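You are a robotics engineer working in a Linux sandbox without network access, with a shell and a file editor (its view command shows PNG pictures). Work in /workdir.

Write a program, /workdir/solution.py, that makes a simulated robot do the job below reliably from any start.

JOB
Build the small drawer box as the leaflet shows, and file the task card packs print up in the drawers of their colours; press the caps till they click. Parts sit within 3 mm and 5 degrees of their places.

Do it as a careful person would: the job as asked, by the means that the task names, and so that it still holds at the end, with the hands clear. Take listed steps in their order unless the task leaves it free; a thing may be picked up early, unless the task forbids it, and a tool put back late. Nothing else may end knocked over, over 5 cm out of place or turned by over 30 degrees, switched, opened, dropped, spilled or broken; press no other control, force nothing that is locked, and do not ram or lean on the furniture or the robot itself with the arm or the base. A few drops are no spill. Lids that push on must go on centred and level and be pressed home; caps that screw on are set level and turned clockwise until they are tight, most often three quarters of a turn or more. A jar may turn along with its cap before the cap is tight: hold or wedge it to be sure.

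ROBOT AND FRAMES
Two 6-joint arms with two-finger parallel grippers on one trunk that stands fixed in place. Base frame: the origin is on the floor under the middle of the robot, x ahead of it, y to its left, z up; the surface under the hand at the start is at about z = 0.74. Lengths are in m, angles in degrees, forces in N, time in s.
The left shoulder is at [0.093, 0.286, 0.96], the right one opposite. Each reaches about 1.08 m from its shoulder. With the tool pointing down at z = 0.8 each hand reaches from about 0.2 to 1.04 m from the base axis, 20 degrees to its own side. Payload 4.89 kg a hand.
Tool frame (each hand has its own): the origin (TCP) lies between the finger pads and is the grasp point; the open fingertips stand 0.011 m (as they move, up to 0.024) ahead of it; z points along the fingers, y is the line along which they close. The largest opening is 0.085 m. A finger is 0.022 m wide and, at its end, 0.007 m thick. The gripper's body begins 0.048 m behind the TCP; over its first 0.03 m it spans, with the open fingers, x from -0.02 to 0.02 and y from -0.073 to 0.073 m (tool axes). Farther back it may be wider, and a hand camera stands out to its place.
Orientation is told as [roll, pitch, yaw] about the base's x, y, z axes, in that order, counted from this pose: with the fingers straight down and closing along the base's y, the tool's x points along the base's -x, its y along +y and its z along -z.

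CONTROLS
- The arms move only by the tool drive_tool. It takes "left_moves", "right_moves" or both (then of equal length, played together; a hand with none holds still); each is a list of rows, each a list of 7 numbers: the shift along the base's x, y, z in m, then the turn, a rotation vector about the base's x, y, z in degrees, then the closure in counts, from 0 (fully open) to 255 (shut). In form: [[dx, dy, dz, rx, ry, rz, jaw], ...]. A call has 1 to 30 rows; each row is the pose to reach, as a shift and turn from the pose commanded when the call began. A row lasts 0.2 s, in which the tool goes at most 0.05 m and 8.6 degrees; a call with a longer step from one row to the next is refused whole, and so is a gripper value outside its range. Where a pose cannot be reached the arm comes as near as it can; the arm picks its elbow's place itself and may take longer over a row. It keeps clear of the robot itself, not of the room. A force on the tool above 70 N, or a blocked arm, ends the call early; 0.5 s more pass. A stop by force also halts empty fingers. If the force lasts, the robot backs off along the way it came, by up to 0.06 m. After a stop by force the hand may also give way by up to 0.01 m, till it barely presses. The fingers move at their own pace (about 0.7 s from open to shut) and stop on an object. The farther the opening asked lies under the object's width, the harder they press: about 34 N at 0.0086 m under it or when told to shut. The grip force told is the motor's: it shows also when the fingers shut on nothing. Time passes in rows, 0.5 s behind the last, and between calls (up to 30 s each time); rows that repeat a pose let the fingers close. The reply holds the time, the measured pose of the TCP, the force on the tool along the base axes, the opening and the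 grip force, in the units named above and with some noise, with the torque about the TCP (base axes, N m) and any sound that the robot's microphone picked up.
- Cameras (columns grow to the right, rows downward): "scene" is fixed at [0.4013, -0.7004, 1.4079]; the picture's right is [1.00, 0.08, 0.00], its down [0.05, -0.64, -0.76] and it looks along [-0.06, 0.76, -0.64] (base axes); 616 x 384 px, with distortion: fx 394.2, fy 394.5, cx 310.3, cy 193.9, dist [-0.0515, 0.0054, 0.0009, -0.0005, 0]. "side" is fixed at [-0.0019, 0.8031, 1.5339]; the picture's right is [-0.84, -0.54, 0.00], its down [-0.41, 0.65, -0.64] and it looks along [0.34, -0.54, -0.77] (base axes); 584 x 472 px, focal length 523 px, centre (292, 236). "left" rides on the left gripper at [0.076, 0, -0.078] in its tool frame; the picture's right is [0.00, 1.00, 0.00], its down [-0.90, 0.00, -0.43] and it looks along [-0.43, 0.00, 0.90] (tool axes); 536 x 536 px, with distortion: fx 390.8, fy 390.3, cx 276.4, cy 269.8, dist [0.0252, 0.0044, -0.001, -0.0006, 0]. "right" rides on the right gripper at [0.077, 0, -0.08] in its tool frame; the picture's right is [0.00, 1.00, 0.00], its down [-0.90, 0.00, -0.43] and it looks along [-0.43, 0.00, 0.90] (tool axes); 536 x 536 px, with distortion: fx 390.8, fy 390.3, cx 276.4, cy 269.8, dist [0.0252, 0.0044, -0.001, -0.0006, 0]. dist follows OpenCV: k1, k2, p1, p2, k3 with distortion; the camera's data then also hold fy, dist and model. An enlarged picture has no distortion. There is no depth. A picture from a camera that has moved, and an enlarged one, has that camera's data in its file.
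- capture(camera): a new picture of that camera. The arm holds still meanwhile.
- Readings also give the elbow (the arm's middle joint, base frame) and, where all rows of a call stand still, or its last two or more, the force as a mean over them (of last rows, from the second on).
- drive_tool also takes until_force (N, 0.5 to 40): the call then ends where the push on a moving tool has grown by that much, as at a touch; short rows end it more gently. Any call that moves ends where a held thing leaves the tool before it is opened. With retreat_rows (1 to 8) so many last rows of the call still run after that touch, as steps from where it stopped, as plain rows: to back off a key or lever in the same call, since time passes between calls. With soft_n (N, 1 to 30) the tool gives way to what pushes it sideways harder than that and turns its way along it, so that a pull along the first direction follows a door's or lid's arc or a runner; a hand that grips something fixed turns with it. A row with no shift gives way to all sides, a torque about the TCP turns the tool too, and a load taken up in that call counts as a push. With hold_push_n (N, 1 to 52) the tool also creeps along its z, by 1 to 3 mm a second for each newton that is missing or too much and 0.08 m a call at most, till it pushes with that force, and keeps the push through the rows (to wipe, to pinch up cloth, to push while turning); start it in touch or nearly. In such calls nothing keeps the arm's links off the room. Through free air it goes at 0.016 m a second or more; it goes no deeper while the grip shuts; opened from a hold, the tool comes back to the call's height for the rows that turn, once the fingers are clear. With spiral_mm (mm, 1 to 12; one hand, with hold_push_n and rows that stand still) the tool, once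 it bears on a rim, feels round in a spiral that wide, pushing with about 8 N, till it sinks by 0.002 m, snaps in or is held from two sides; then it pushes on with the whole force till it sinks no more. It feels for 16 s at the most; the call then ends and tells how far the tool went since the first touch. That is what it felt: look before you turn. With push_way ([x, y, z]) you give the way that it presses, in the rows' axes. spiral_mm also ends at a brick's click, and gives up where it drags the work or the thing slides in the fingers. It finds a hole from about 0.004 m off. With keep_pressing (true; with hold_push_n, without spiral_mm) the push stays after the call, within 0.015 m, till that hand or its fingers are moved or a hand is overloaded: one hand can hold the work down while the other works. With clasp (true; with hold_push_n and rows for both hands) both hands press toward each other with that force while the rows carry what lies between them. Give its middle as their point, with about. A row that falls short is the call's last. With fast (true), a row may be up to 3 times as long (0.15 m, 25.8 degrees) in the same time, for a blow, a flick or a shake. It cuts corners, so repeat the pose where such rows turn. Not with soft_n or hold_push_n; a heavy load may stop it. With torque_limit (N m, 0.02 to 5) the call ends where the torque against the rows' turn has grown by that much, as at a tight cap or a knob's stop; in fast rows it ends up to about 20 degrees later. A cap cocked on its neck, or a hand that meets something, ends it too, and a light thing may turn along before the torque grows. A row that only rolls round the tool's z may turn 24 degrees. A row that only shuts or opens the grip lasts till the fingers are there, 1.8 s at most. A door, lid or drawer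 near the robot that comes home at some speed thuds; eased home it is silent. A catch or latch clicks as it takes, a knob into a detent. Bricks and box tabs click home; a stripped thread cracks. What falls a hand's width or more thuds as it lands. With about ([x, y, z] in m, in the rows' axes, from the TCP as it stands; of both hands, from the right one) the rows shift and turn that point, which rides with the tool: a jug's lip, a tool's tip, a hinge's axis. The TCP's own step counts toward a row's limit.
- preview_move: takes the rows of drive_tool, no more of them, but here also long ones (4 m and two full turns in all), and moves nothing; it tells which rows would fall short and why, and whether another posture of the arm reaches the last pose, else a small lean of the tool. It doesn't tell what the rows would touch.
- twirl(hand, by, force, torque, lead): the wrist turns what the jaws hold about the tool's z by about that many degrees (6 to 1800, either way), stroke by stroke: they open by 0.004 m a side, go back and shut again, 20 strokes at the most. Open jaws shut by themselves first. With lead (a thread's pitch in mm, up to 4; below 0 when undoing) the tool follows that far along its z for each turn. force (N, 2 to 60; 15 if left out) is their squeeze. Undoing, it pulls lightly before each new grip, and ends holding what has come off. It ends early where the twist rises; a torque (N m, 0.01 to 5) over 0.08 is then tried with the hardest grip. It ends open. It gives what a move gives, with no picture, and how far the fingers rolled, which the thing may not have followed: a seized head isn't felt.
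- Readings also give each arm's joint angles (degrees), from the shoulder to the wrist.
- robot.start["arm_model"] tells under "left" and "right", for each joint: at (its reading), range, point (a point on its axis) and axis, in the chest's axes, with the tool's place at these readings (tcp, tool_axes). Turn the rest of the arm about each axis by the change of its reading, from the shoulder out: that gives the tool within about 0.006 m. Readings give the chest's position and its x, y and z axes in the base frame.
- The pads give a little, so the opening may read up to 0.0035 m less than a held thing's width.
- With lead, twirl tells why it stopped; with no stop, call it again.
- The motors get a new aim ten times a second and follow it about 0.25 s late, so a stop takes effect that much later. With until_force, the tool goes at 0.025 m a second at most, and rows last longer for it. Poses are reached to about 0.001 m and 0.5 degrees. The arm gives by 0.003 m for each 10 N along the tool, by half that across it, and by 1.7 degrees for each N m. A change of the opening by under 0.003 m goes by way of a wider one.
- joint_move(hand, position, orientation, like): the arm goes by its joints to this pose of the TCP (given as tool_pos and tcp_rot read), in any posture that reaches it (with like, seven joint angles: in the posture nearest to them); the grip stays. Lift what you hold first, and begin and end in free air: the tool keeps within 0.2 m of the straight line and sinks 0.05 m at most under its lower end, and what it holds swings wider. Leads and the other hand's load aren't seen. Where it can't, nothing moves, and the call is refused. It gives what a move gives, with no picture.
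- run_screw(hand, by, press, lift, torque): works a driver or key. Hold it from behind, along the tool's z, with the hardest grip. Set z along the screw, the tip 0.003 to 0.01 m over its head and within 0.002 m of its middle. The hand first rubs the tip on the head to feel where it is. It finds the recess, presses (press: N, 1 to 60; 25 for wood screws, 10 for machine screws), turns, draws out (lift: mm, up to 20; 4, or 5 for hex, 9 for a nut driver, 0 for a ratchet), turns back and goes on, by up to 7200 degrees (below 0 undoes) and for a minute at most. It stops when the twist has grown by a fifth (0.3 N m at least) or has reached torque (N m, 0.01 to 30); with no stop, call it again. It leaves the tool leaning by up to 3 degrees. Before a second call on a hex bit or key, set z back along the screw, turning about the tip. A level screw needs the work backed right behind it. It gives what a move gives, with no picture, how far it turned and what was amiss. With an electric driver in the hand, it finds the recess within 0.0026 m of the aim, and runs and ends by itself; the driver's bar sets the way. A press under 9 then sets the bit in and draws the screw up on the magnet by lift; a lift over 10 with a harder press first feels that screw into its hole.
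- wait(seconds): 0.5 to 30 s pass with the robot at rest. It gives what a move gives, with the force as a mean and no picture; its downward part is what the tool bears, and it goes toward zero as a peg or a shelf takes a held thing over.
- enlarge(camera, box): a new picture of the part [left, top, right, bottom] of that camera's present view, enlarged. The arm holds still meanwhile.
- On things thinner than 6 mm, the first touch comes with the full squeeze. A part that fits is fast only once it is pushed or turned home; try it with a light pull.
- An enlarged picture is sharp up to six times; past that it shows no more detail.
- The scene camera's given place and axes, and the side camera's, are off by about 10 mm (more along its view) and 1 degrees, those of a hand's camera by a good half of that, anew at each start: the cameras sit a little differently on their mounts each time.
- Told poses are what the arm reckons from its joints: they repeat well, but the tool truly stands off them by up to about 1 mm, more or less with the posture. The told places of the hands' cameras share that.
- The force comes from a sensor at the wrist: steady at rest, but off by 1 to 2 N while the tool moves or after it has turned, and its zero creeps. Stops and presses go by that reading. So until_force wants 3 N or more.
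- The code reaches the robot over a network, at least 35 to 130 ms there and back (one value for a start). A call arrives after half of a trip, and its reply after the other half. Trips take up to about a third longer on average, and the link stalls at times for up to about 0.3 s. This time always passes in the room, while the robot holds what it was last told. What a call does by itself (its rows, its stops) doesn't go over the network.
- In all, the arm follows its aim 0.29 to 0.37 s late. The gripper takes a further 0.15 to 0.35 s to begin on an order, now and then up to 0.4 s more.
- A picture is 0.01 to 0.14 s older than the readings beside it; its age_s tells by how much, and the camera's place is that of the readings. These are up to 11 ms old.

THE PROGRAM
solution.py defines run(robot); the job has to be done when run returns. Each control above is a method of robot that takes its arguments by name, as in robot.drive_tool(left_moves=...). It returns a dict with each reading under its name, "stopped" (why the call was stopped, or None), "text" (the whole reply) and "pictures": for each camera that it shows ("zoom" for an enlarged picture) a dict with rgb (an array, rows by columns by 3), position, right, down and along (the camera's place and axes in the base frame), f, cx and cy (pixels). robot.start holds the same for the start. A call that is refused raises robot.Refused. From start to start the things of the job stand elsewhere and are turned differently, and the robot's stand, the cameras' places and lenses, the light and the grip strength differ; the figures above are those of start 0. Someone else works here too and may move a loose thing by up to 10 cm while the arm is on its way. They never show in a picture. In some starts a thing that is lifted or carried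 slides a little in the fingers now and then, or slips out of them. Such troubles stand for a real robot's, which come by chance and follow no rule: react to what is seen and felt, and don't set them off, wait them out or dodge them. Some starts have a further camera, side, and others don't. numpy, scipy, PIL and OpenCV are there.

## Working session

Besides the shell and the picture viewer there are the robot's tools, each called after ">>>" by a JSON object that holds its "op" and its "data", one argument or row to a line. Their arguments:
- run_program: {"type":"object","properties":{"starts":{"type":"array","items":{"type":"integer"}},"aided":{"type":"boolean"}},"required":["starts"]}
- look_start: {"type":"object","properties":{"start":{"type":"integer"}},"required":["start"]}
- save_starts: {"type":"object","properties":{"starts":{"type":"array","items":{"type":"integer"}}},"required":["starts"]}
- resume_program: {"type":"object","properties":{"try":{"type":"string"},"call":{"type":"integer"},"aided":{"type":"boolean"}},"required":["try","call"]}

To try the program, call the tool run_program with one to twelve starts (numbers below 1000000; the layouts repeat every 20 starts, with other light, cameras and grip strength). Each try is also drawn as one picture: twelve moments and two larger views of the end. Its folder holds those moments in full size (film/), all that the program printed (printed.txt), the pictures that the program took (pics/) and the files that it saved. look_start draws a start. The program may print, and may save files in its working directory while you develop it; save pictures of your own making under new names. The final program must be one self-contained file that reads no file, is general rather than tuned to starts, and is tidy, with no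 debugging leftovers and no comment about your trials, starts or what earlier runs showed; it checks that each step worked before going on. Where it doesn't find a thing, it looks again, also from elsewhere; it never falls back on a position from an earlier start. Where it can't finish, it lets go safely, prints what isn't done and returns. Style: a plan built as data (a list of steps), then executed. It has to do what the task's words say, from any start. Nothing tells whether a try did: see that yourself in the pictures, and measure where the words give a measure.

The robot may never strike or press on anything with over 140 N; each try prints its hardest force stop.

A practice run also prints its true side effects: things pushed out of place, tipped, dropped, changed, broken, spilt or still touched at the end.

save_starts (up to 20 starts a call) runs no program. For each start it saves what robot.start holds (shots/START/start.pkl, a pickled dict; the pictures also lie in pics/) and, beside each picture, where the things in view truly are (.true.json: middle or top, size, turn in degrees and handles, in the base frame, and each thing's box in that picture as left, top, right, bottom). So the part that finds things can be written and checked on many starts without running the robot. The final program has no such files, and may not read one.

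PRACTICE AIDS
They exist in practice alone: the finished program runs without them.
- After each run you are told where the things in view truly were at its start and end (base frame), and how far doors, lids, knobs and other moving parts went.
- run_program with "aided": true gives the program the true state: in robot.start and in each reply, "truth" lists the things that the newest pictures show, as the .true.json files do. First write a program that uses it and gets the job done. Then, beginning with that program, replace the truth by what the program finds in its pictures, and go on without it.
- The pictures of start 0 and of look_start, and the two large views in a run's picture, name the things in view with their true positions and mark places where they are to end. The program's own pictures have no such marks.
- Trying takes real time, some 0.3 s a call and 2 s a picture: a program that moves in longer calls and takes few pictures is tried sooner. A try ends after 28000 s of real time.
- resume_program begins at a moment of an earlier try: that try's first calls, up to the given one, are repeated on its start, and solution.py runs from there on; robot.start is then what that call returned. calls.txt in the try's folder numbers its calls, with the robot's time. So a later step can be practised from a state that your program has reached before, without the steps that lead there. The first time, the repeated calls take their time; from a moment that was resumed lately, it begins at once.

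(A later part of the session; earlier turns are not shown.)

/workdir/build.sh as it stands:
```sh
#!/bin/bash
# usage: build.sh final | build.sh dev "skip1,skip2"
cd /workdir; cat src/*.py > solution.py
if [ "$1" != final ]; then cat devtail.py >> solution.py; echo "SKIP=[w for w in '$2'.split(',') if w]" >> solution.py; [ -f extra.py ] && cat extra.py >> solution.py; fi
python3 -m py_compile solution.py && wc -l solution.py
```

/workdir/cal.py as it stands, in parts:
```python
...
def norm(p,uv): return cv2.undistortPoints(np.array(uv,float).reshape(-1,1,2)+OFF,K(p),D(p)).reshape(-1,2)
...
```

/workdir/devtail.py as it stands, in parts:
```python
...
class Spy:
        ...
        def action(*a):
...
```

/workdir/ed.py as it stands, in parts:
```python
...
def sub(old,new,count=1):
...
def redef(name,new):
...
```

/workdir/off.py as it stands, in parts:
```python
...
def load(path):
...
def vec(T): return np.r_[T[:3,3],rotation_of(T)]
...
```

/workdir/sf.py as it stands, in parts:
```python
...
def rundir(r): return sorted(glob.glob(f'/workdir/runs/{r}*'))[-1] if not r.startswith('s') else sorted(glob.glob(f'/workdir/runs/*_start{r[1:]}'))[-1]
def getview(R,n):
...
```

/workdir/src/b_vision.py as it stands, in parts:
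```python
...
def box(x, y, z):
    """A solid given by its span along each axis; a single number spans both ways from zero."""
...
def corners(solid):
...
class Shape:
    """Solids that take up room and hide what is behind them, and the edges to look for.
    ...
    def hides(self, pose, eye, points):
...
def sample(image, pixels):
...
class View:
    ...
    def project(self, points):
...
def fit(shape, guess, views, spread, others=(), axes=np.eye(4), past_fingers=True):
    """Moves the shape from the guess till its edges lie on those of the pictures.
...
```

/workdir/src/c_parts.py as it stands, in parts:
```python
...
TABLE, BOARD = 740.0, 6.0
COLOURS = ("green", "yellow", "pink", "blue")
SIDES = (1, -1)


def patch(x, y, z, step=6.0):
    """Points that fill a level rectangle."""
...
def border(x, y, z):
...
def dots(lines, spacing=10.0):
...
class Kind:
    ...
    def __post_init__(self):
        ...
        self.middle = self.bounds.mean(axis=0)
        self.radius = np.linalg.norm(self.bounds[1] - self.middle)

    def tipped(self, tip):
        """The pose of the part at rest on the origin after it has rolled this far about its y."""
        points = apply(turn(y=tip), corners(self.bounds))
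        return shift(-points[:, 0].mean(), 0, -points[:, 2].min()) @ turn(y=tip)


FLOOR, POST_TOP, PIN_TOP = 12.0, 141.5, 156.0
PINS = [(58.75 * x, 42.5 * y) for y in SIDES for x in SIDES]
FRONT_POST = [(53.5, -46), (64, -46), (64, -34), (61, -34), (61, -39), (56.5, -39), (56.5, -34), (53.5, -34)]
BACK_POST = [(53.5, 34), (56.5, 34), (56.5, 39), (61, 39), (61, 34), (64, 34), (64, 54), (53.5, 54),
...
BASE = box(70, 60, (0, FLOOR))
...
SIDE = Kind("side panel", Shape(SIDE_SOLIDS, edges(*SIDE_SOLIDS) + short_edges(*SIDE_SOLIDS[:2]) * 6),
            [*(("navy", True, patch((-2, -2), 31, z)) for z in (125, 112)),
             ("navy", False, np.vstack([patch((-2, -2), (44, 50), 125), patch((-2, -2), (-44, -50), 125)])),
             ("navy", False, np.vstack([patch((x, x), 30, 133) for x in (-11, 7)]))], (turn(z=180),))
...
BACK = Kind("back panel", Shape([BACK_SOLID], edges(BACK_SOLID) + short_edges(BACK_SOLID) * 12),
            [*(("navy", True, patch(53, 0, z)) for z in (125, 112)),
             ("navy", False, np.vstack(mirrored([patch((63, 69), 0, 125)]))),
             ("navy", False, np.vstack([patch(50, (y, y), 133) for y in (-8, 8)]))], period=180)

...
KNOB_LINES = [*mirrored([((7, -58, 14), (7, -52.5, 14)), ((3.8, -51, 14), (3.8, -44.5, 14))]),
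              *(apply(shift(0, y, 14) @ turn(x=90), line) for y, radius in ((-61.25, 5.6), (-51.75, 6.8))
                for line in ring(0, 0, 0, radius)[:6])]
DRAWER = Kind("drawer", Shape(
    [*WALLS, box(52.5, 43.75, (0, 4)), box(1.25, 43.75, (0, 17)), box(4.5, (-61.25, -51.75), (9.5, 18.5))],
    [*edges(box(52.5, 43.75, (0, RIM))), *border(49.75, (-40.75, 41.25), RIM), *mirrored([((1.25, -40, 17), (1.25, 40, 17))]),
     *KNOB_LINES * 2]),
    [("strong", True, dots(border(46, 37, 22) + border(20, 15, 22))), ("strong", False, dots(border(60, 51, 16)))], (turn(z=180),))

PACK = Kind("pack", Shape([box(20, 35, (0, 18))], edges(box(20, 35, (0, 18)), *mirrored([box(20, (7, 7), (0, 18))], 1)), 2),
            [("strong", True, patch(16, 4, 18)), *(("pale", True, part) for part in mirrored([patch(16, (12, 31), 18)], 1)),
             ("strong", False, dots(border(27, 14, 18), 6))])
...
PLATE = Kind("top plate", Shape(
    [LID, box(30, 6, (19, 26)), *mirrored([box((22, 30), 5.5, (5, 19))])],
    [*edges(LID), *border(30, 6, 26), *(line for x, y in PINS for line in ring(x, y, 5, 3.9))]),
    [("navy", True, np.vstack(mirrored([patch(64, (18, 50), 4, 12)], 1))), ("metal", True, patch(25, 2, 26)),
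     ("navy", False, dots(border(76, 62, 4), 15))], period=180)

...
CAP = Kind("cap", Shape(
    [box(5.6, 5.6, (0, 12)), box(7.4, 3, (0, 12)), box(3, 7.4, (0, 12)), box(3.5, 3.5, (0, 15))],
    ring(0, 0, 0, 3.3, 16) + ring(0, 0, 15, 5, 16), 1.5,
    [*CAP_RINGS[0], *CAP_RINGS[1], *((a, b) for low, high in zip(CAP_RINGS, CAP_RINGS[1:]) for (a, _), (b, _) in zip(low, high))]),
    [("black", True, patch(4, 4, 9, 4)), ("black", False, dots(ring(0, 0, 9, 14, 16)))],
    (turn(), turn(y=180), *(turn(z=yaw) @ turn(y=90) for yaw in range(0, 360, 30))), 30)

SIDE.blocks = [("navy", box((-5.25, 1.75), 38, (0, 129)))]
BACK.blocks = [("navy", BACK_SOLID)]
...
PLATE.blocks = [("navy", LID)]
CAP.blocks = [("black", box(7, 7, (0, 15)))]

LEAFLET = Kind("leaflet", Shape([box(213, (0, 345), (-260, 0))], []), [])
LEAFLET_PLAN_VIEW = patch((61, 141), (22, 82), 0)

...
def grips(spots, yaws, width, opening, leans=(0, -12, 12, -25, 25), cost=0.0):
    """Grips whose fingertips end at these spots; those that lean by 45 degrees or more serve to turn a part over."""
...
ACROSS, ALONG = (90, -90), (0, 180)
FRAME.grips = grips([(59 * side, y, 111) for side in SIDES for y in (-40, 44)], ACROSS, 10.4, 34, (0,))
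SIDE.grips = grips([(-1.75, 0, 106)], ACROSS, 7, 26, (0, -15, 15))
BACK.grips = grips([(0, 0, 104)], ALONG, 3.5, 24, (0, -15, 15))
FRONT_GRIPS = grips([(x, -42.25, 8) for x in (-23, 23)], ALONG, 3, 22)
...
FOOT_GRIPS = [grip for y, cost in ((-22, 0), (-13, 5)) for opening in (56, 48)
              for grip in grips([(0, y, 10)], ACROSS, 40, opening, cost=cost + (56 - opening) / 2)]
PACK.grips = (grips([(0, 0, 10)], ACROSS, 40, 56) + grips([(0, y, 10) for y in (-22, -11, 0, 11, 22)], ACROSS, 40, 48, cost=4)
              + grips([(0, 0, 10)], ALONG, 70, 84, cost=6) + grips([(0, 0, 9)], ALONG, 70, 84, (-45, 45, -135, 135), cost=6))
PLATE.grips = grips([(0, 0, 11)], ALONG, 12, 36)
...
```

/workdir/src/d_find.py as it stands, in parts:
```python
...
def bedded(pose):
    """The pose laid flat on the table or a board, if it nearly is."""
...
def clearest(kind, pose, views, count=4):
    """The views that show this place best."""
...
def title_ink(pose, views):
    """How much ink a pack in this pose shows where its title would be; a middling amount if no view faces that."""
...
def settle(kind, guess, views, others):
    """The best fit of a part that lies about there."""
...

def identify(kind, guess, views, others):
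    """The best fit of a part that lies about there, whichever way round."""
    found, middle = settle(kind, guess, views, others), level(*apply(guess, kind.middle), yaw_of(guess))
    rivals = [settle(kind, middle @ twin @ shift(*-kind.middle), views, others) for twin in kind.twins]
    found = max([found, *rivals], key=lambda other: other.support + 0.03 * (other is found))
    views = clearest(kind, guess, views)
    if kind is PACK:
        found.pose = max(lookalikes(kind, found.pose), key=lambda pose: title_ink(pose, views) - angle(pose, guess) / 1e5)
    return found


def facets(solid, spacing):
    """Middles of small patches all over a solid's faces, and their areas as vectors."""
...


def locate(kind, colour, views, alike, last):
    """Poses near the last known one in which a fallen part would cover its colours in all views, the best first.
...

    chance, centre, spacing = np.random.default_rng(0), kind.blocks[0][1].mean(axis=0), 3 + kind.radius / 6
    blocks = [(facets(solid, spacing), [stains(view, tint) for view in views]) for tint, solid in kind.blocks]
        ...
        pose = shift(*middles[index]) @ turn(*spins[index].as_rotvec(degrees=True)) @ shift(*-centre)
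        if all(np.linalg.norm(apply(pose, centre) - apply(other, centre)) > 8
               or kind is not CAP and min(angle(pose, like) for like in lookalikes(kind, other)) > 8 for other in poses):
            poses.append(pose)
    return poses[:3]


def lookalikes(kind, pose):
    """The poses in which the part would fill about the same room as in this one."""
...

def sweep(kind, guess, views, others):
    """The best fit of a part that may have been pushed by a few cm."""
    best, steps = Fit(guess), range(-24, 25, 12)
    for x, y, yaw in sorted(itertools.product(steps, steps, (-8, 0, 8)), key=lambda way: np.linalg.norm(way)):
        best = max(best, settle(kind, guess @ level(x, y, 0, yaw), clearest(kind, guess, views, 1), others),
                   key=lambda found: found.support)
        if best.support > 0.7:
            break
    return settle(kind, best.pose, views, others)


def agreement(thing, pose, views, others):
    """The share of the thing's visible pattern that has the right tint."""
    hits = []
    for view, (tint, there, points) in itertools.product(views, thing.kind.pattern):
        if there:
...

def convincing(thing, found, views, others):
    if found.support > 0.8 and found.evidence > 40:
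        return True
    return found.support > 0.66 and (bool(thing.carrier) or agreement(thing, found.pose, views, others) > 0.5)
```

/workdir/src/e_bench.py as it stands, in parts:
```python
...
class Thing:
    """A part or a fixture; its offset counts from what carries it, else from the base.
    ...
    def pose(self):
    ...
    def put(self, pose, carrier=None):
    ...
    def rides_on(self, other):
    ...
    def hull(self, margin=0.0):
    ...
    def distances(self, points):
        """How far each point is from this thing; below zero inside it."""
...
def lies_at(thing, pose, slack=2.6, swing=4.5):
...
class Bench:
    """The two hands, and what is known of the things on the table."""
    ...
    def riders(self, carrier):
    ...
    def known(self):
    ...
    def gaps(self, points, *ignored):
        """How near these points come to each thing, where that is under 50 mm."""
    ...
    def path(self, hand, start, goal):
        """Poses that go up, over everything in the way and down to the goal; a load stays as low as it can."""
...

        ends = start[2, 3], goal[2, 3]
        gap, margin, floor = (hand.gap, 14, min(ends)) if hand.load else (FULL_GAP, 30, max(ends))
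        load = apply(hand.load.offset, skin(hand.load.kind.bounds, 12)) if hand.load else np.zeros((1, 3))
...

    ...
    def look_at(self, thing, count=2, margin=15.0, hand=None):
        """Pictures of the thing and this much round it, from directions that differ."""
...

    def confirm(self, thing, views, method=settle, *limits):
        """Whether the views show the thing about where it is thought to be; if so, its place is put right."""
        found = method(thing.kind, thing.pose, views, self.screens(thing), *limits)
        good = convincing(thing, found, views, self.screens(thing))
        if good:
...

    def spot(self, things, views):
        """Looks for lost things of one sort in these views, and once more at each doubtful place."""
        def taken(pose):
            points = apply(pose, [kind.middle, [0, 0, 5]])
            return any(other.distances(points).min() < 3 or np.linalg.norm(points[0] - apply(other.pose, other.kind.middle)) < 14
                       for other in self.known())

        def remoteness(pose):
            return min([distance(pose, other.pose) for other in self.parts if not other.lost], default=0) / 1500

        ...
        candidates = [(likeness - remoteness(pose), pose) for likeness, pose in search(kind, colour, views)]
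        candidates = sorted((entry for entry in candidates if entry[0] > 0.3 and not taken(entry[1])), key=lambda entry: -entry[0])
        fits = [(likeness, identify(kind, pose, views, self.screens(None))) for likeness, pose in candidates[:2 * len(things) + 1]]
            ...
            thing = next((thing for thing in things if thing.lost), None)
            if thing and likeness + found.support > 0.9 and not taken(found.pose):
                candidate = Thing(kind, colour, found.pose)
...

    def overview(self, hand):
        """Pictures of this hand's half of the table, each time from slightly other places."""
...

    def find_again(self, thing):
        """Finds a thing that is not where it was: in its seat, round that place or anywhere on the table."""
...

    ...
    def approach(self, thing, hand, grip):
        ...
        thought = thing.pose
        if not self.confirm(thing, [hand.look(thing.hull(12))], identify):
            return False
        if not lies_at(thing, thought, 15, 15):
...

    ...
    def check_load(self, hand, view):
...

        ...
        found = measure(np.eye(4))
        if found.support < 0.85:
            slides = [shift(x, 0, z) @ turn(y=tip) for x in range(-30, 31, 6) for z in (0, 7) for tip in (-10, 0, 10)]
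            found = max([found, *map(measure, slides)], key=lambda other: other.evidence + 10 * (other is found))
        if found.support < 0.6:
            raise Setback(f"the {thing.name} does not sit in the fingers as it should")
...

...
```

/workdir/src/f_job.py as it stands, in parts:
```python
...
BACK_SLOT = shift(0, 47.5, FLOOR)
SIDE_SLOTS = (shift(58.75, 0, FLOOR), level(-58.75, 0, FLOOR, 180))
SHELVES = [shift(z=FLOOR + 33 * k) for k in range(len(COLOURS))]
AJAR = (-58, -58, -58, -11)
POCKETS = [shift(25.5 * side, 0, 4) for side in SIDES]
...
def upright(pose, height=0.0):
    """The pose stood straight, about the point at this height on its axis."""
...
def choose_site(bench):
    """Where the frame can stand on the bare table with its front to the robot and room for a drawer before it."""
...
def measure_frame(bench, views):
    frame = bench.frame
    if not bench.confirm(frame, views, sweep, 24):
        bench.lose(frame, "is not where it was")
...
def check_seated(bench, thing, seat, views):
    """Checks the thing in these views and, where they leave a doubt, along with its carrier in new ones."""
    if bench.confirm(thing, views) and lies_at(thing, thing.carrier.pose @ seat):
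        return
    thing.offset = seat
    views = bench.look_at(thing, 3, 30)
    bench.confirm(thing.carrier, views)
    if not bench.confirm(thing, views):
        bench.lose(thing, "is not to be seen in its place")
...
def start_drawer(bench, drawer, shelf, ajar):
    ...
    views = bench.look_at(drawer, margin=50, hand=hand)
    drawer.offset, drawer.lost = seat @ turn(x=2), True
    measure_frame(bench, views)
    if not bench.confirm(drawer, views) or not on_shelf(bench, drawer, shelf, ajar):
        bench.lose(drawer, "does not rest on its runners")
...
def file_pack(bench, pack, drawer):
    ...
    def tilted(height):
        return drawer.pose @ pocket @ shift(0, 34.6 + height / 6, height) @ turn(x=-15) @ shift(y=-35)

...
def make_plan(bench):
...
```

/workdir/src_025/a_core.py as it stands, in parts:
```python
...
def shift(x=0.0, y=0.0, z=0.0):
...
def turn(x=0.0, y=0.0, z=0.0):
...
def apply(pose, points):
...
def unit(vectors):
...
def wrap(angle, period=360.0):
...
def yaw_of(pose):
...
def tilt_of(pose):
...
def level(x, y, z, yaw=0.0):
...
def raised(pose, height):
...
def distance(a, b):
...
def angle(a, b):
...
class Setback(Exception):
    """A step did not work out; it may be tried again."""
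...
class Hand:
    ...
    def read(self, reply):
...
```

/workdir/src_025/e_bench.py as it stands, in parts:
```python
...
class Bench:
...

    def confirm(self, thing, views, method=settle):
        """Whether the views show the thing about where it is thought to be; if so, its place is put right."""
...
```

View /workdir/v/a.jpg

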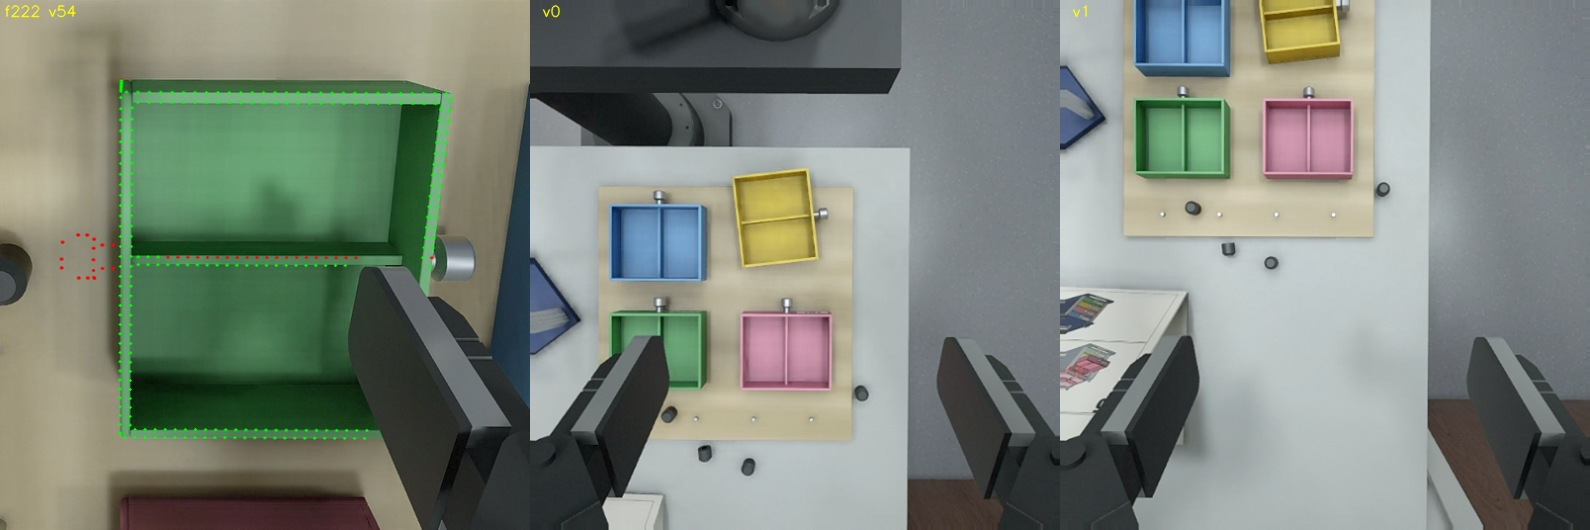

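```bash
cd /workdir && cp -r src src_026mid && cat > /tmp/e.py <<'EOF'
import sys; sys.path.insert(0,'/workdir')
from ed import *
# ---- kinds
sub('''        self.radius = np.linalg.norm(self.bounds[1] - self.middle)
''','''        self.radius = np.linalg.norm(self.bounds[1] - self.middle)

    @property
    def centre(self):
        """The middle of its bulk, without knobs and handles."""
        return self.blocks[0][1].mean(axis=0)

    def turned(self, pose, spins):
        """The part's poses after each of these turns about its centre."""
        return [pose @ shift(*self.centre) @ spin @ shift(*-self.centre) for spin in spins]
''')
sub('''("strong", False, dots(border(60, 51, 16)))], (turn(z=180),))''','''("strong", False, dots(border(60, 51, 16)))],
    (*FLIPS[1:], *(turn(z=90) @ flip for flip in FLIPS)))''')
sub('''for y in (-8, 8)]))], period=180)''','''for y in (-8, 8)]))], (turn(y=90),), 180)''')
sub('''dots(border(76, 62, 4), 15))], period=180)''','''dots(border(76, 62, 4), 15))], (turn(x=180),), 180)''')
sub('''SIDES = (1, -1)
''','''SIDES = (1, -1)
FLIPS = (turn(), turn(x=180), turn(y=180), turn(z=180))
''')
sub('''SIDE.blocks = [''','''FRAME.blocks = [("navy", BASE)]
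SIDE.blocks = [''')
redef('identify','''
def identify(kind, guess, views, others):
    """The best fit of a part that lies about there, whichever way round."""
    start = shift(*apply(guess, kind.centre) - kind.centre) if kind is CAP else guess
    fits = [settle(kind, pose, views, others) for pose in (guess, *kind.turned(start, kind.twins))]
    found = max(fits, key=lambda other: other.count * (other.support + 0.03 * (other is fits[0]) - 0.5))
    if kind is PACK:
        views = clearest(kind, guess, views)
        found.pose = max(kind.turned(found.pose, FLIPS), key=lambda pose: title_ink(pose, views) - angle(pose, guess) / 1e5)
    return found
''')
redef('lookalikes','')
sub('''        if all(np.linalg.norm(apply(pose, centre) - apply(other, centre)) > 8
               or kind is not CAP and min(angle(pose, like) for like in lookalikes(kind, other)) > 8 for other in poses):
''','''        pose = min(kind.turned(pose, FLIPS), key=lambda other: angle(other, last))
        if all(np.linalg.norm(apply(pose, centre) - apply(other, centre)) > 8 or kind is not CAP and angle(pose, other) > 8
               for other in poses):
''')
sub('''np.random.default_rng(0), kind.blocks[0][1].mean(axis=0), 3''','''np.random.default_rng(0), kind.centre, 3''')
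redef('sweep','''
def sweep(kind, guess, views, others):
    """The best fit of a part that may have been pushed by a few cm."""
    fits, steps = [settle(kind, guess, views, others)], range(-24, 25, 12)
    if fits[0].support < 0.72:
        rough = [settle(kind, guess @ level(x, y, 0, yaw), clearest(kind, guess, views, 1), others)
                 for x, y, yaw in itertools.product(steps, steps, (-8, 0, 8))]
        fits += [settle(kind, found.pose, views, others) for found in sorted(rough, key=lambda found: -found.evidence)[:3]]
    return max(fits, key=lambda found: found.support)


def settle_flat(kind, guess, views, others):
    """The best fit of a part whose height and tilt are known."""
    return fit(kind.shape, guess, clearest(kind, guess, views), (2, 2, 0.1, 0.02, 0.02, 2), others, axes=shift(*kind.middle))
''')
redef('convincing','''
def convincing(thing, found, views, others):
    if thing.carrier:
        return found.support > (0.6 if len(views) > 1 else 0.68)
    if found.support > 0.8 and found.evidence > 40:
        return True
    return found.support > 0.66 and agreement(thing, found.pose, views, others) > 0.5
''')
sub('''method=settle, *limits):''','''method=settle):''')
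sub('''self.screens(thing), *limits)''','''self.screens(thing))''')
sub('''views, sweep, 24)''','''views, sweep)''')
redef('find_again','''
    def trace(self, thing, views):
        """Looks in these views for a thing that may have come to lie in any way."""
        kind, screens = thing.kind, self.screens(thing)
        alike = [apply(other.pose, corners(solid)) for other in self.known() for solid in other.kind.shape.solids
                 if not other.rides_on(thing) and (other.colour == thing.colour or other is self.leaflet)]
        fits = [identify(kind, pose, views, screens) for pose in locate(kind, thing.colour, views, alike, thing.pose)]
        fits = [found for found in fits if not self.taken(kind, found.pose) and convincing(thing, found, views, screens)]
        if fits:
            thing.put(max(fits, key=lambda found: found.evidence).pose)
        return bool(fits)

    def find_again(self, thing):
        """Finds a thing that is not where it was: in its seat, round that place or anywhere on the table."""
        place = Thing(thing.kind, offset=level(*thing.pose[:2, 3], TABLE))
        if thing.bound:
            seated = Thing(thing.kind, thing.colour, thing.bound[1], thing.bound[0])
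            if distance(seated.pose, raised(place.pose, seated.pose[2, 3] - TABLE)) < 60:
                found = identify(thing.kind, seated.pose, self.look_at(seated), self.screens(thing))
                if found.support > 0.75:
                    thing.put(found.pose, seated.carrier)
                    return
        thing.put(thing.pose)
        thing.lost = True
        views = self.look_at(place, 4, max(30, 170 - thing.kind.radius))
        if self.riders(thing) and self.confirm(thing, views, sweep) or thing is not self.frame and self.trace(thing, views):
            return
        if not self.spot([thing], views) and not self.spot([thing], [view for hand in self.hands for view in self.overview(hand)]):
            raise Setback(f"the {thing.name} is not to be seen")
''')
sub('''        def taken(pose):
            points = apply(pose, [kind.middle, [0, 0, 5]])
            return any(other.distances(points).min() < 3 or np.linalg.norm(points[0] - apply(other.pose, other.kind.middle)) < 14
                       for other in self.known())

''','')
sub('''    def spot(self, things, views):''','''    def taken(self, kind, pose):
        """Whether a known thing is where a part in this pose would be."""
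        points = apply(pose, [kind.middle, [0, 0, 5]])
        return any(other.distances(points).min() < 3 or np.linalg.norm(points[0] - apply(other.pose, other.kind.middle)) < 14
                   for other in self.known() if other.kind is kind or other.kind is not DRAWER)

    def spot(self, things, views):''')
sub('not taken(entry[1])','not self.taken(kind, entry[1])')
sub('not taken(found.pose)','not self.taken(kind, found.pose)')
sub('''[hand.look(thing.hull(12))], identify):
            return False''','''[hand.look(thing.hull(12))], close_look):
            return False''')
sub('''[hand.look(thing.hull(12))], identify):
        bench.lose''','''[hand.look(thing.hull(12))], close_look):
        bench.lose''')
sub('''def facets(solid''','''def close_look(kind, guess, views, others):
    """The best fit in a picture from near by, which also shows which way round a small part lies."""
    return (identify if kind in (PACK, CAP) else settle)(kind, guess, views, others)


def facets(solid''')
sub('''    drawer.offset, drawer.lost = seat @ turn(x=2), True
    measure_frame(bench, views)
''','''    drawer.offset = seat @ turn(x=2)
    if bench.confirm(frame, views, sweep):
        frame.put(bedded(upright(frame.pose, 70)))
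''')
sub('''    if bench.confirm(thing, views) and lies_at(thing, thing.carrier.pose @ seat):
        return
    thing.offset = seat
    views = bench.look_at(thing, 3, 30)
    bench.confirm(thing.carrier, views)
''','''    method = settle_flat if thing.kind in (SIDE, BACK, PLATE) else settle
    if bench.confirm(thing, views, method) and lies_at(thing, thing.carrier.pose @ seat):
        return
    thing.offset = seat
    views = bench.look_at(thing, 3, 30)
    bench.confirm(thing.carrier, views)
''')
# grips
sub('''SIDE.grips = grips([(-1.75, 0, 106)]''','''SIDE.grips = grips([(-1.75, 0, 102.5)]''')
sub('''BACK.grips = grips([(0, 0, 104)]''','''BACK.grips = grips([(0, 0, 93)]''')
sub('''grips([(0, y, 10)], ACROSS, 40, opening''','''grips([(0, y, 7)], ACROSS, 40, opening''')
sub('''PACK.grips = (grips([(0, 0, 10)], ACROSS, 40, 56) + grips([(0, y, 10) for y in (-22, -11, 0, 11, 22)], ACROSS, 40, 48, cost=4)
              + grips([(0, 0, 10)], ALONG, 70, 84, cost=6)''','''PACK.grips = (grips([(0, 0, 4)], ACROSS, 40, 56) + grips([(0, y, 4) for y in (-22, -11, 0, 11, 22)], ACROSS, 40, 48, cost=4)
              + grips([(0, 0, 4)], ALONG, 70, 84, cost=6)''')
sub('turn(x=-15) @ shift(y=-35)','turn(x=-17) @ shift(y=-35)')
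sub('(hand.gap, 14, min(ends))','(hand.gap, 22, min(ends))')
sub('''        if found.support < 0.85:
            slides = [shift(x, 0, z) @ turn(y=tip) for x in range(-30, 31, 6) for z in (0, 7) for tip in (-10, 0, 10)]
            found = max([found, *map(measure, slides)], key=lambda other: other.evidence + 10 * (other is found))
''','''        if found.support < 0.85:
            slides = [shift(x, 0, z) @ turn(y=tip) for x in range(-18, 19, 6) for z in (0, 6, 12, 18) for tip in (-10, 0, 10)]
            found = max([found, *map(measure, slides)], key=lambda other: other.evidence + 10 * (other is found))
''')
EOF
python3 /tmp/e.py && ./build.sh dev "" && python3 - <<'EOF'
import pickle
t=pickle.load(open('/workdir/runs/026_start5/v/0.pkl','rb'))['truth']
for x in t[:8]: print(x)
EOF
```

```text
1915 solution.py
{'name': 'drawer box frame', 'centre': [0.438, 0.086, 0.818], 'size': [0.14, 0.12, 0.156], 'yaw': -53.0, 'tilt': 0, 'foot_top_z': [0.74, 0.896]}
{'name': 'side panel', 'centre': [0.527, -0.071, 0.81], 'size': [0.012, 0.086, 0.129], 'yaw': -86.0, 'tilt': 0, 'foot_top_z': [0.746, 0.875]}
{'name': 'side panel', 'centre': [0.533, -0.151, 0.81], 'size': [0.012, 0.086, 0.129], 'yaw': -86.0, 'tilt': 0, 'foot_top_z': [0.746, 0.875]}
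{'name': 'back panel', 'centre': [0.53, -0.109, 0.81], 'size': [0.004, 0.116, 0.129], 'yaw': -86.0, 'tilt': 2, 'foot_top_z': [0.746, 0.875]}
{'name': 'green card drawer', 'centre': [0.466, 0.28, 0.76], 'size': [0.105, 0.105, 0.028], 'yaw': -90.0, 'tilt': 0, 'foot_top_z': [0.746, 0.774]}
{'name': 'green task card pack', 'centre': [0.436, -0.18, 0.755], 'size': [0.04, 0.07, 0.018], 'yaw': -148.0, 'tilt': 0, 'foot_top_z': [0.746, 0.764]}
{'name': 'green task card pack', 'centre': [0.287, 0.046, 0.749], 'size': [0.04, 0.07, 0.018], 'yaw': -129.0, 'tilt': 0, 'foot_top_z': [0.74, 0.758]}
{'name': 'yellow card drawer', 'centre': [0.32, 0.425, 0.76], 'size': [0.105, 0.105, 0.028], 'yaw': -173.0, 'tilt': 0, 'foot_top_z': [0.746, 0.774]}
```

```bash
cd /workdir && cat > t9.py <<'EOF'
# offline: survey's spot() and trace() against the truth
exec(open('/workdir/t7.py').read().split("def test")[0])
def truth_of(R,V):
    T={}
    for v in V:
        for x in v.truth or []: T[x['name'],tuple(np.round(x['centre'],2))]=x
    return list(T.values())
def err(t,T):
    c=apply(t.pose,t.kind.middle); key={'top plate':'plate'}.get(t.kind.name,t.kind.name)
    X=[x for x in T if key in x['name'] and (t.colour or '') in x['name'] and (key!='drawer' or 'frame' not in x['name'])]
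    x=min(X,key=lambda x:np.linalg.norm(np.array(x['centre'])*1000-c)); return np.linalg.norm(np.array(x['centre'])*1000-c),wrap(yaw_of(t.pose)-x['yaw'],t.kind.period),tilt_of(t.pose)-x['tilt']
if __name__=='__main__':
  for r in sys.argv[2:]:
    R=rundir(r); c=min(int(p.split('/')[-1][:-6]) for p in glob.glob(R+'/v/*.state')); b=state(R,c); V=[getview(R,n) for n in range(16)]; T=truth_of(R,V)
    b.look_at=lambda *a,**k: V; t0=time.time()
    if sys.argv[1]=='spot':
        for t in b.parts: t.lost=True
        for name,ts in itertools.groupby(b.parts,lambda t:t.name): b.spot(list(ts),V)
    else:
        for t in b.drawers.values(): t.lost=True; b.trace(t,clearest(t.kind,t.pose,V))
    print(r,f'{time.time()-t0:.0f}s',[(t.name,t.lost,np.round(err(t,T)).tolist()) for t in b.parts if t.lost or err(t,T)[0]>3 or t.kind is not CAP and abs(err(t,T)[1])>4],flush=True)
EOF
(python3 t9.py spot 026_start1 026_start13 026_start2 026_start4 026_start5 026_start7 > /tmp/a.txt 2>&1 &) ; python3 t9.py trace 026_start5 026_start2 026_start7; sleep 30; cat /tmp/a.txt
```

```text
Traceback (most recent call last):
  File "/workdir/t9.py", line 21, in <module>
    print(r,f'{time.time()-t0:.0f}s',[(t.name,t.lost,np.round(err(t,T)).tolist()) for t in b.parts if t.lost or err(t,T)[0]>3 or t.kind is not CAP and abs(err(t,T)[1])>4],flush=True)
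                                                                                                                ~~~^^^^^
  File "/workdir/t9.py", line 11, in err
    x=min(X,key=lambda x:np.linalg.norm(np.array(x['centre'])*1000-c)); return np.linalg.norm(np.array(x['centre'])*1000-c),wrap(yaw_of(t.pose)-x['yaw'],t.kind.period),tilt_of(t.pose)-x['tilt']
ValueError: min() iterable argument is emptyTraceback (most recent call last):
  File "/workdir/t9.py", line 21, in <module>
    print(r,f'{time.time()-t0:.0f}s',[(t.name,t.lost,np.round(err(t,T)).tolist()) for t in b.parts if t.lost or err(t,T)[0]>3 or t.kind is not CAP and abs(err(t,T)[1])>4],flush=True)
                                                                                                                ~~~^^^^^
  File "/workdir/t9.py", line 11, in err
    x=min(X,key=lambda x:np.linalg.norm(np.array(x['centre'])*1000-c)); return np.linalg.norm(np.array(x['centre'])*1000-c),wrap(yaw_of(t.pose)-x['yaw'],t.kind.period),tilt_of(t.pose)-x['tilt']
ValueError: min() iterable argument is empty
```

```bash
cd /workdir && python3 - <<'EOF'
import pickle
N=set()
for n in range(16):
    N|={x['name'] for x in pickle.load(open(f'/workdir/runs/026_start5/v/{n}.pkl','rb'))['truth']}
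print(N)
EOF
```

```text
{'pink card drawer', 'green task card pack', 'back panel', 'pink task card pack', 'green card drawer', 'blue card drawer', 'drawer box frame', 'side panel', 'yellow task card pack', 'yellow card drawer', 'blue task card pack'}
```

```bash
cd /workdir && sed -i 's/^    x=min(X,key/    if not X: return 0,0,0\n    x=min(X,key/' t9.py && (python3 t9.py spot 026_start1 026_start13 026_start2 026_start4 026_start5 026_start7 > /tmp/a.txt 2>&1 &) ; python3 t9.py trace 026_start5 026_start2 026_start7; sleep 30; cat /tmp/a.txt
```

```text
026_start5 68s [('back panel', False, [1.0, 90.0, -1.0]), ('side panel', False, [0.0, 180.0, 0.0]), ('side panel', False, [1.0, -180.0, 0.0])]
026_start2 60s [('back panel', False, [1.0, 90.0, -0.0]), ('side panel', False, [0.0, -180.0, 0.0]), ('side panel', False, [1.0, 180.0, 0.0]), ('yellow drawer', False, [17.0, -180.0, 1.0])]
026_start7 42s [('back panel', False, [1.0, -90.0, -0.0]), ('side panel', False, [1.0, 180.0, 0.0]), ('side panel', False, [1.0, 180.0, 0.0])]
026_start1 81s [('back panel', False, [1.0, 90.0, -0.0]), ('side panel', False, [1.0, 180.0, 0.0]), ('side panel', False, [1.0, 180.0, 0.0])]
026_start13 75s [('back panel', False, [1.0, 90.0, -0.0]), ('side panel', False, [1.0, 180.0, 0.0]), ('side panel', False, [1.0, 180.0, 0.0])]
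```

```bash
cd /workdir && cat > /tmp/t.py <<'EOF'
exec(open('/workdir/t9.py').read().split("if __name__=='__main__':\n  for")[0])
KNOB=Shape(DRAWER.shape.solids,KNOB_LINES,1.5)
def mark(pose,views):
    points = apply(pose, patch(9, (-62, -50), 16, 0.5))
    L=[sample(view.tone, view.project(points)[None]).sum(axis=2) for view in views if not DRAWER.shape.hides(pose,view.eye,apply(pose,[[0,-56,21.5]]))[0]]
    return np.round([l.std()/l.mean() for l in L],2)
for r in ('026_start2','026_start5','026_start13'):
    R=rundir(r); c=min(int(p.split('/')[-1][:-6]) for p in glob.glob(R+'/v/*.state')); b=state(R,c); V=[getview(R,n) for n in range(16)]; T=truth_of(R,V)
    for t in b.drawers.values():
        W=clearest(t.kind,t.pose,V); P=t.pose
        for p in DRAWER.turned(P,[turn(),turn(z=180)]):
            f=settle(DRAWER,p,W,b.screens(t)); t.put(f.pose); k=fit(KNOB,f.pose,W,(.3,.3,.3,.1,.1,.1),b.screens(t))
            print(r,t.name,np.round(err(t,T)),f'{f.support:.2f} {f.count}',f'knob {k.support:.2f} {k.count}',mark(f.pose,W))
EOF
python3 /tmp/t.py; cat /tmp/a.txt
```

```text
026_start2 green drawer [2. 0. 1.] 0.80 1613 knob 0.75 137 [0.31 0.4  0.32 0.29]
026_start2 green drawer [ 18. 180.   1.] 0.75 1551 knob 0.25 144 [0.09 0.08 0.1  0.16]
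026_start2 yellow drawer [  17. -180.    1.] 0.85 1377 knob 0.10 91 [0.04 0.02 0.03 0.33]
026_start2 yellow drawer [1. 0. 1.] 0.89 1360 knob 0.67 144 [0.25 0.42 0.48 0.46]
026_start2 pink drawer [  17. -180.    1.] 0.80 1472 knob 0.23 148 [0.05 0.12 0.16 0.13]
026_start2 pink drawer [2. 0. 1.] 0.88 1519 knob 0.85 117 [0.28 0.32 0.17 0.27]
026_start2 blue drawer [1. 0. 1.] 0.89 1237 knob 0.87 71 [0.32 0.28 0.38 0.39]
026_start2 blue drawer [  18. -180.    1.] 0.81 1205 knob 0.16 129 [0.03 0.15 0.11 0.07]
026_start5 green drawer [ 17. 180.   1.] 0.79 1543 knob 0.23 140 [0.07 0.06 0.02 0.15]
026_start5 green drawer [1. 0. 1.] 0.82 1621 knob 0.64 142 [0.39 0.43 0.45 0.35]
026_start5 yellow drawer [ 0. -0.  0.] 0.92 1090 knob 0.80 79 [0.32 0.32 0.02 0.33]
026_start5 yellow drawer [ 18. 180.   0.] 0.83 1279 knob 0.25 140 [0.07 0.22 0.16 0.11]
026_start5 pink drawer [  18. -180.    1.] 0.81 1534 knob 0.19 140 [0.07 0.15 0.16 0.06]
026_start5 pink drawer [1. 0. 1.] 0.88 1595 knob 0.80 138 [0.31 0.3  0.33 0.42]
026_start5 blue drawer [  17. -180.    1.] 0.84 1580 knob 0.17 150 [0.03 0.06 0.02 0.26]
026_start5 blue drawer [ 1. -0.  1.] 0.93 1521 knob 0.81 110 [0.3  0.34 0.29 0.28]
026_start13 green drawer [ 17. 180.   0.] 0.77 1537 knob 0.25 146 [0.14 0.14 0.13 0.06]
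026_start13 green drawer [ 1. -0.  0.] 0.81 1489 knob 0.73 132 [0.36 0.32 0.35 0.33]
026_start13 yellow drawer [2. 0. 1.] 0.85 664 knob 0.74 38 [0.28 0.45]
026_start13 yellow drawer [  17. -180.    1.] 0.80 624 knob 0.06 63 [0.08 0.21]
026_start13 pink drawer [ 18. 180.   0.] 0.83 1556 knob 0.19 108 [0.06 0.05 0.09 0.07]
026_start13 pink drawer [ 2. -0. -0.] 0.87 1667 knob 0.73 154 [0.29 0.23 0.34 0.2 ]
026_start13 blue drawer [  16. -180.    1.] 0.81 1436 knob 0.05 134 [0.06 0.03 0.04 0.03]
026_start13 blue drawer [2. 0. 1.] 0.88 1528 knob 0.74 137 [0.27 0.41 0.35 0.35]
026_start1 81s [('back panel', False, [1.0, 90.0, -0.0]), ('side panel', False, [1.0, 180.0, 0.0]), ('side panel', False, [1.0, 180.0, 0.0])]
026_start13 75s [('back panel', False, [1.0, 90.0, -0.0]), ('side panel', False, [1.0, 180.0, 0.0]), ('side panel', False, [1.0, 180.0, 0.0])]
026_start2 48s [('back panel', False, [0.0, 90.0, -1.0]), ('side panel', False, [0.0, -180.0, 0.0]), ('side panel', False, [1.0, 180.0, 0.0])]
```

```bash
cd /workdir && cat > /tmp/e.py <<'EOF'
import sys; sys.path.insert(0,'/workdir')
from ed import *
redef('title_ink','''
def mark_contrast(kind, pose, views):
    """How much light and dark shows where the part's mark would be; a middling amount if no view faces that."""
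    points = apply(pose, MARKS[kind])
    lights = [sample(view.tone, view.project(points)[None]).sum(axis=2) for view in views
              if abs(unit(view.eye - points[0]) @ pose[:3, 2]) > 0.25 and not kind.shape.hides(pose, view.eye, points[:1])[0]]
    return np.median([light.std() / light.mean() for light in lights] or [0.07 if kind is PACK else 0.2])
''')
sub('''    if kind is PACK:
        views = clearest(kind, guess, views)
        found.pose = max(kind.turned(found.pose, FLIPS), key=lambda pose: title_ink(pose, views) - angle(pose, guess) / 1e5)
''','''    if kind in MARKS:
        views, poses = clearest(kind, guess, views), kind.turned(found.pose, FLIPS if kind is PACK else FLIPS[::3])
        found.pose = max(poses, key=lambda pose: mark_contrast(kind, pose, views) - angle(pose, guess) / 1e5)
''')
sub('''CAP.blocks = [("black", box(7, 7, (0, 15)))]
''','''CAP.blocks = [("black", box(7, 7, (0, 15)))]
# A pack's title and a drawer's knob tell which way round they lie.
MARKS = {PACK: patch(15, (20, 30), 18, 0.5), DRAWER: patch(9, (-62, -50), 16, 0.5)}
''')
EOF
python3 /tmp/e.py && ./build.sh dev "" && (python3 mock.py 0 1 2 3 4 5 6 7 8 9 > /tmp/m.txt 2>&1 &); python3 t9.py trace 026_start2; sleep 100; cat /tmp/a.txt /tmp/m.txt
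```

```text
1917 solution.py
026_start2 91s [('back panel', False, [1.0, 90.0, -0.0]), ('side panel', False, [0.0, -180.0, 0.0]), ('side panel', False, [1.0, 180.0, 0.0])]
026_start1 81s [('back panel', False, [1.0, 90.0, -0.0]), ('side panel', False, [1.0, 180.0, 0.0]), ('side panel', False, [1.0, 180.0, 0.0])]
026_start13 75s [('back panel', False, [1.0, 90.0, -0.0]), ('side panel', False, [1.0, 180.0, 0.0]), ('side panel', False, [1.0, 180.0, 0.0])]
026_start2 48s [('back panel', False, [0.0, 90.0, -1.0]), ('side panel', False, [0.0, -180.0, 0.0]), ('side panel', False, [1.0, 180.0, 0.0])]
026_start4 69s [('back panel', False, [1.0, 90.0, -1.0]), ('side panel', False, [1.0, 180.0, 0.0]), ('side panel', False, [1.0, 180.0, 0.0])]
026_start5 89s [('back panel', False, [1.0, 90.0, -1.0]), ('side panel', False, [1.0, 180.0, 0.0]), ('side panel', False, [1.0, -180.0, 0.0]), ('pink drawer', False, [18.0, -180.0, 1.0])]
026_start7 56s [('back panel', False, [1.0, -90.0, -0.0]), ('side panel', False, [1.0, -180.0, 0.0]), ('side panel', False, [1.0, 180.0, 0.0])]
```

```bash
cd /workdir && for i in $(seq 56); do pgrep -f mock.py >/dev/null || break; sleep 10; done; cat /tmp/m.txt
```

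```text
0 2 ['blue pack', 'cap', 'green pack', 'pink pack'] [424.43 150.44] rows 3588 cpu 41
1 FAIL file yellow pack 1 Setback('the yellow pack is out of reach') [array([ 311.57, -224.07,  746.  ,   -0.  ,   -0.  , -177.05]), array([419.03,  -1.51, 785.  ,   1.57,  -1.57, -89.99])] [477.03  -1.51 740.     0.     0.   -90.  ]
1 0 ['green pack', 'yellow pack', 'yellow pack', 'yellow pack', 'yellow pack'] [477.03  -1.51] rows 1432 cpu 21
2 1 ['cap', 'yellow pack', 'pink pack'] [491.83  98.51] rows 3435 cpu 35
3 0 ['pink pack'] [607.52 194.83] rows 3241 cpu 19
4 1 ['pink drawer', 'yellow drawer', 'pink pack', 'blue drawer'] [441.9  210.27] rows 3355 cpu 15
5 1 ['pink pack'] [517.58  95.66] rows 3270 cpu 12
6 0 ['green pack'] [544.82 143.9 ] rows 3216 cpu 19
7 FAIL file pink pack 1 Setback('the pink pack has slid too far in the fingers') [array([341.87, 124.13, 869.  , -11.77,  11.77, -89.44]), array([378.21, 149.63, 818.  ,   1.57,  -1.57, -89.99])] [436.21 149.63 740.     0.     0.   -90.  ]
7 2 ['green drawer', 'blue pack', 'pink pack'] [436.21 149.63] rows 2031 cpu 15
8 1 ['green pack'] [571.9  176.25] rows 3258 cpu 15
9 2 ['green pack', 'cap'] [495.37  25.41] rows 3287 cpu 17
```

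```bash
cd /workdir && cat > /tmp/t.py <<'EOF'
exec(open('/workdir/mock.py').read().split("if __name__")[0])
r,b=state(1); b.site=choose_site(b); b.frame.put(b.site)
for t,s in zip([b.back,*b.sides],[BACK_SLOT,*SIDE_SLOTS]): t.put(b.site@s,b.frame)
b.parts=[b.frame,b.back,*b.sides,b.drawers['green']]; b.racks=[]
d=b.drawers['green']
for tip,tz in ((15,10),(17,7),(15,7)):
  for k in range(4):
    d.put(b.site@SHELVES[k]@shift(y=AJAR[k])@turn(x=2),b.frame)
    out=[]
    for g,(yaw,lean) in zip(grips([(0,-22,tz)],ACROSS,40,56),itertools.product(ACROSS,(0,-12,12,-25,25))):
        tl=lambda h: d.pose@POCKETS[0]@shift(0,34.6+h/6,h)@turn(x=-tip)@shift(y=-35)@g.pose
        H=[h for h in np.arange(.5,25,.5) if b.gaps(b.hands[0].body(tl(h),48)).min()>1.3]
        out.append(f"{yaw}/{lean}:{H[0] if H else '-'}-{H[-1] if H else '-'}"+''.join(h.name[0] for h in b.hands if h.reaches(tl(14))))
    print(tip,tz,k,' '.join(out))
EOF
python3 /tmp/t.py
```

```text
15 10 0 90/0:---lr 90/-12:0.5-24.5lr 90/12:---lr 90/-25:0.5-24.5lr 90/25:---lr -90/0:---lr -90/-12:---lr -90/12:0.5-24.5lr -90/-25:---lr -90/25:0.5-24.5lr
15 10 1 90/0:11.0-20.0lr 90/-12:0.5-24.5lr 90/12:---lr 90/-25:0.5-24.5lr 90/25:---lr -90/0:11.0-20.0lr -90/-12:---lr -90/12:0.5-24.5lr -90/-25:---lr -90/25:0.5-24.5lr
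15 10 2 90/0:3.0-24.5lr 90/-12:0.5-24.5lr 90/12:15.0-24.5lr 90/-25:0.5-24.5lr 90/25:---lr -90/0:3.0-24.5lr -90/-12:15.0-24.5lr -90/12:0.5-24.5lr -90/-25:---lr -90/25:0.5-24.5lr
15 10 3 90/0:12.5-24.5lr 90/-12:15.5-24.5lr 90/12:6.5-24.5lr 90/-25:17.5-24.5lr 90/25:8.0-24.5lr -90/0:12.5-24.5lr -90/-12:6.5-24.5lr -90/12:15.5-24.5lr -90/-25:8.0-24.5lr -90/25:17.5-24.5lr
17 7 0 90/0:---lr 90/-12:1.0-24.5lr 90/12:---lr 90/-25:0.5-24.5lr 90/25:---lr -90/0:---lr -90/-12:---lr -90/12:1.0-24.5lr -90/-25:---lr -90/25:0.5-24.5lr
17 7 1 90/0:---lr 90/-12:1.0-24.5lr 90/12:---lr 90/-25:0.5-24.5lr 90/25:---lr -90/0:---lr -90/-12:---lr -90/12:1.0-24.5lr -90/-25:---lr -90/25:0.5-24.5lr
17 7 2 90/0:4.5-24.5lr 90/-12:1.0-24.5lr 90/12:17.0-24.5lr 90/-25:0.5-24.5lr 90/25:---lr -90/0:4.5-24.5lr -90/-12:17.0-24.5lr -90/12:1.0-24.5lr -90/-25:---lr -90/25:0.5-24.5lr
17 7 3 90/0:11.0-24.5lr 90/-12:15.5-24.5lr 90/12:8.0-24.5lr 90/-25:18.0-24.5lr 90/25:9.5-24.5lr -90/0:11.0-24.5lr -90/-12:8.0-24.5lr -90/12:15.5-24.5lr -90/-25:9.5-24.5lr -90/25:18.0-24.5lr
15 7 0 90/0:---lr 90/-12:2.5-24.5lr 90/12:---lr 90/-25:2.5-24.5lr 90/25:---lr -90/0:---lr -90/-12:---lr -90/12:2.5-24.5lr -90/-25:---lr -90/25:2.5-24.5lr
15 7 1 90/0:14.0-24.5lr 90/-12:2.5-24.5lr 90/12:---lr 90/-25:2.5-24.5lr 90/25:---lr -90/0:14.0-24.5lr -90/-12:---lr -90/12:2.5-24.5lr -90/-25:---lr -90/25:2.5-24.5lr
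15 7 2 90/0:5.5-24.5lr 90/-12:2.5-24.5lr 90/12:18.0-24.5lr 90/-25:2.5-24.5lr 90/25:---lr -90/0:5.5-24.5lr -90/-12:18.0-24.5lr -90/12:2.5-24.5lr -90/-25:---lr -90/25:2.5-24.5lr
15 7 3 90/0:17.0-24.5lr 90/-12:19.0-24.5lr 90/12:9.5-24.5lr 90/-25:20.5-24.5lr 90/25:11.0-24.5lr -90/0:17.0-24.5lr -90/-12:9.5-24.5lr -90/12:19.0-24.5lr -90/-25:11.0-24.5lr -90/25:20.5-24.5lr
```

```bash
cd /workdir && sed -i 's/for tip,tz in .*/for tip,tz,AJAR in ((17,7,(-58,-58,-58,-5)),(17,7,(-62,-62,-62,-2))):/' /tmp/t.py && python3 /tmp/t.py; cat > /tmp/t2.py <<'EOF'
exec(open('/workdir/mock.py').read().split("if __name__")[0])
r,b=state(1); b.site=choose_site(b); ASIDE=[]
_c=Bench.choose
def ch(s,t,g,h):
    r=_c(s,t,g,h)
    if t.name=='yellow pack': print(vec(t.pose),len(g),r and (r[0].name,vec(r[2])))
    return r
Bench.choose=ch
for st in make_plan(b)[3:13]: st.action(b,*st.arguments)
EOF
python3 /tmp/t2.py 2>&1 | grep -v "^  "
```

```text
17 7 0 90/0:---lr 90/-12:1.0-24.5lr 90/12:---lr 90/-25:0.5-24.5lr 90/25:---lr -90/0:---lr -90/-12:---lr -90/12:1.0-24.5lr -90/-25:---lr -90/25:0.5-24.5lr
17 7 1 90/0:---lr 90/-12:1.0-24.5lr 90/12:---lr 90/-25:0.5-24.5lr 90/25:---lr -90/0:---lr -90/-12:---lr -90/12:1.0-24.5lr -90/-25:---lr -90/25:0.5-24.5lr
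17 7 2 90/0:4.5-24.5lr 90/-12:1.0-24.5lr 90/12:17.0-24.5lr 90/-25:0.5-24.5lr 90/25:---lr -90/0:4.5-24.5lr -90/-12:17.0-24.5lr -90/12:1.0-24.5lr -90/-25:---lr -90/25:0.5-24.5lr
17 7 3 90/0:6.5-24.5lr 90/-12:3.0-24.5lr 90/12:8.0-24.5lr 90/-25:4.0-24.5lr 90/25:9.5-24.5lr -90/0:6.5-24.5lr -90/-12:8.0-24.5lr -90/12:3.0-24.5lr -90/-25:9.5-24.5lr -90/25:4.0-24.5lr
17 7 0 90/0:---lr 90/-12:1.0-24.5lr 90/12:---lr 90/-25:0.5-24.5lr 90/25:---lr -90/0:---lr -90/-12:---lr -90/12:1.0-24.5lr -90/-25:---lr -90/25:0.5-24.5lr
17 7 1 90/0:13.5-24.5lr 90/-12:1.0-24.5lr 90/12:---lr 90/-25:0.5-24.5lr 90/25:---lr -90/0:13.5-24.5lr -90/-12:---lr -90/12:1.0-24.5lr -90/-25:---lr -90/25:0.5-24.5lr
17 7 2 90/0:4.5-24.5lr 90/-12:1.0-24.5lr 90/12:17.0-24.5lr 90/-25:0.5-24.5lr 90/25:---lr -90/0:4.5-24.5lr -90/-12:17.0-24.5lr -90/12:1.0-24.5lr -90/-25:---lr -90/25:0.5-24.5lr
17 7 3 90/0:6.5-24.5lr 90/-12:3.0-24.5lr 90/12:8.0-24.5lr 90/-25:3.5-24.5lr 90/25:9.5-24.5lr -90/0:6.5-24.5lr -90/-12:8.0-24.5lr -90/12:3.0-24.5lr -90/-25:9.5-24.5lr -90/25:3.5-24.5lr
[ 228.12 -230.02  745.81   -0.98   -0.53  -87.05] 1 None
[ 228.12 -230.02  745.81   -0.98   -0.53  -87.05] 24 ('right', array([ 311.57, -224.07,  752.  ,    0.  ,    0.  ,  -87.05]))
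[ 311.57 -224.07  746.      0.      0.    -87.05] 1 None
[ 311.57 -224.07  746.      0.      0.    -87.05] 24 ('right', array([ 311.57, -224.07,  752.  ,    0.  ,    0.  ,  -87.05]))
[ 311.57 -224.07  746.      0.      0.    -87.05] 1 None
[ 311.57 -224.07  746.      0.      0.    -87.05] 24 ('right', array([ 311.57, -224.07,  752.  ,    0.  ,    0.  ,  -87.05]))
[ 311.57 -224.07  746.      0.      0.    -87.05] 1 None
[ 311.57 -224.07  746.      0.      0.    -87.05] 24 ('right', array([ 311.57, -224.07,  752.  ,   -0.  ,   -0.  , -177.05]))
Traceback (most recent call last):
Setback: the yellow pack is out of reach
```

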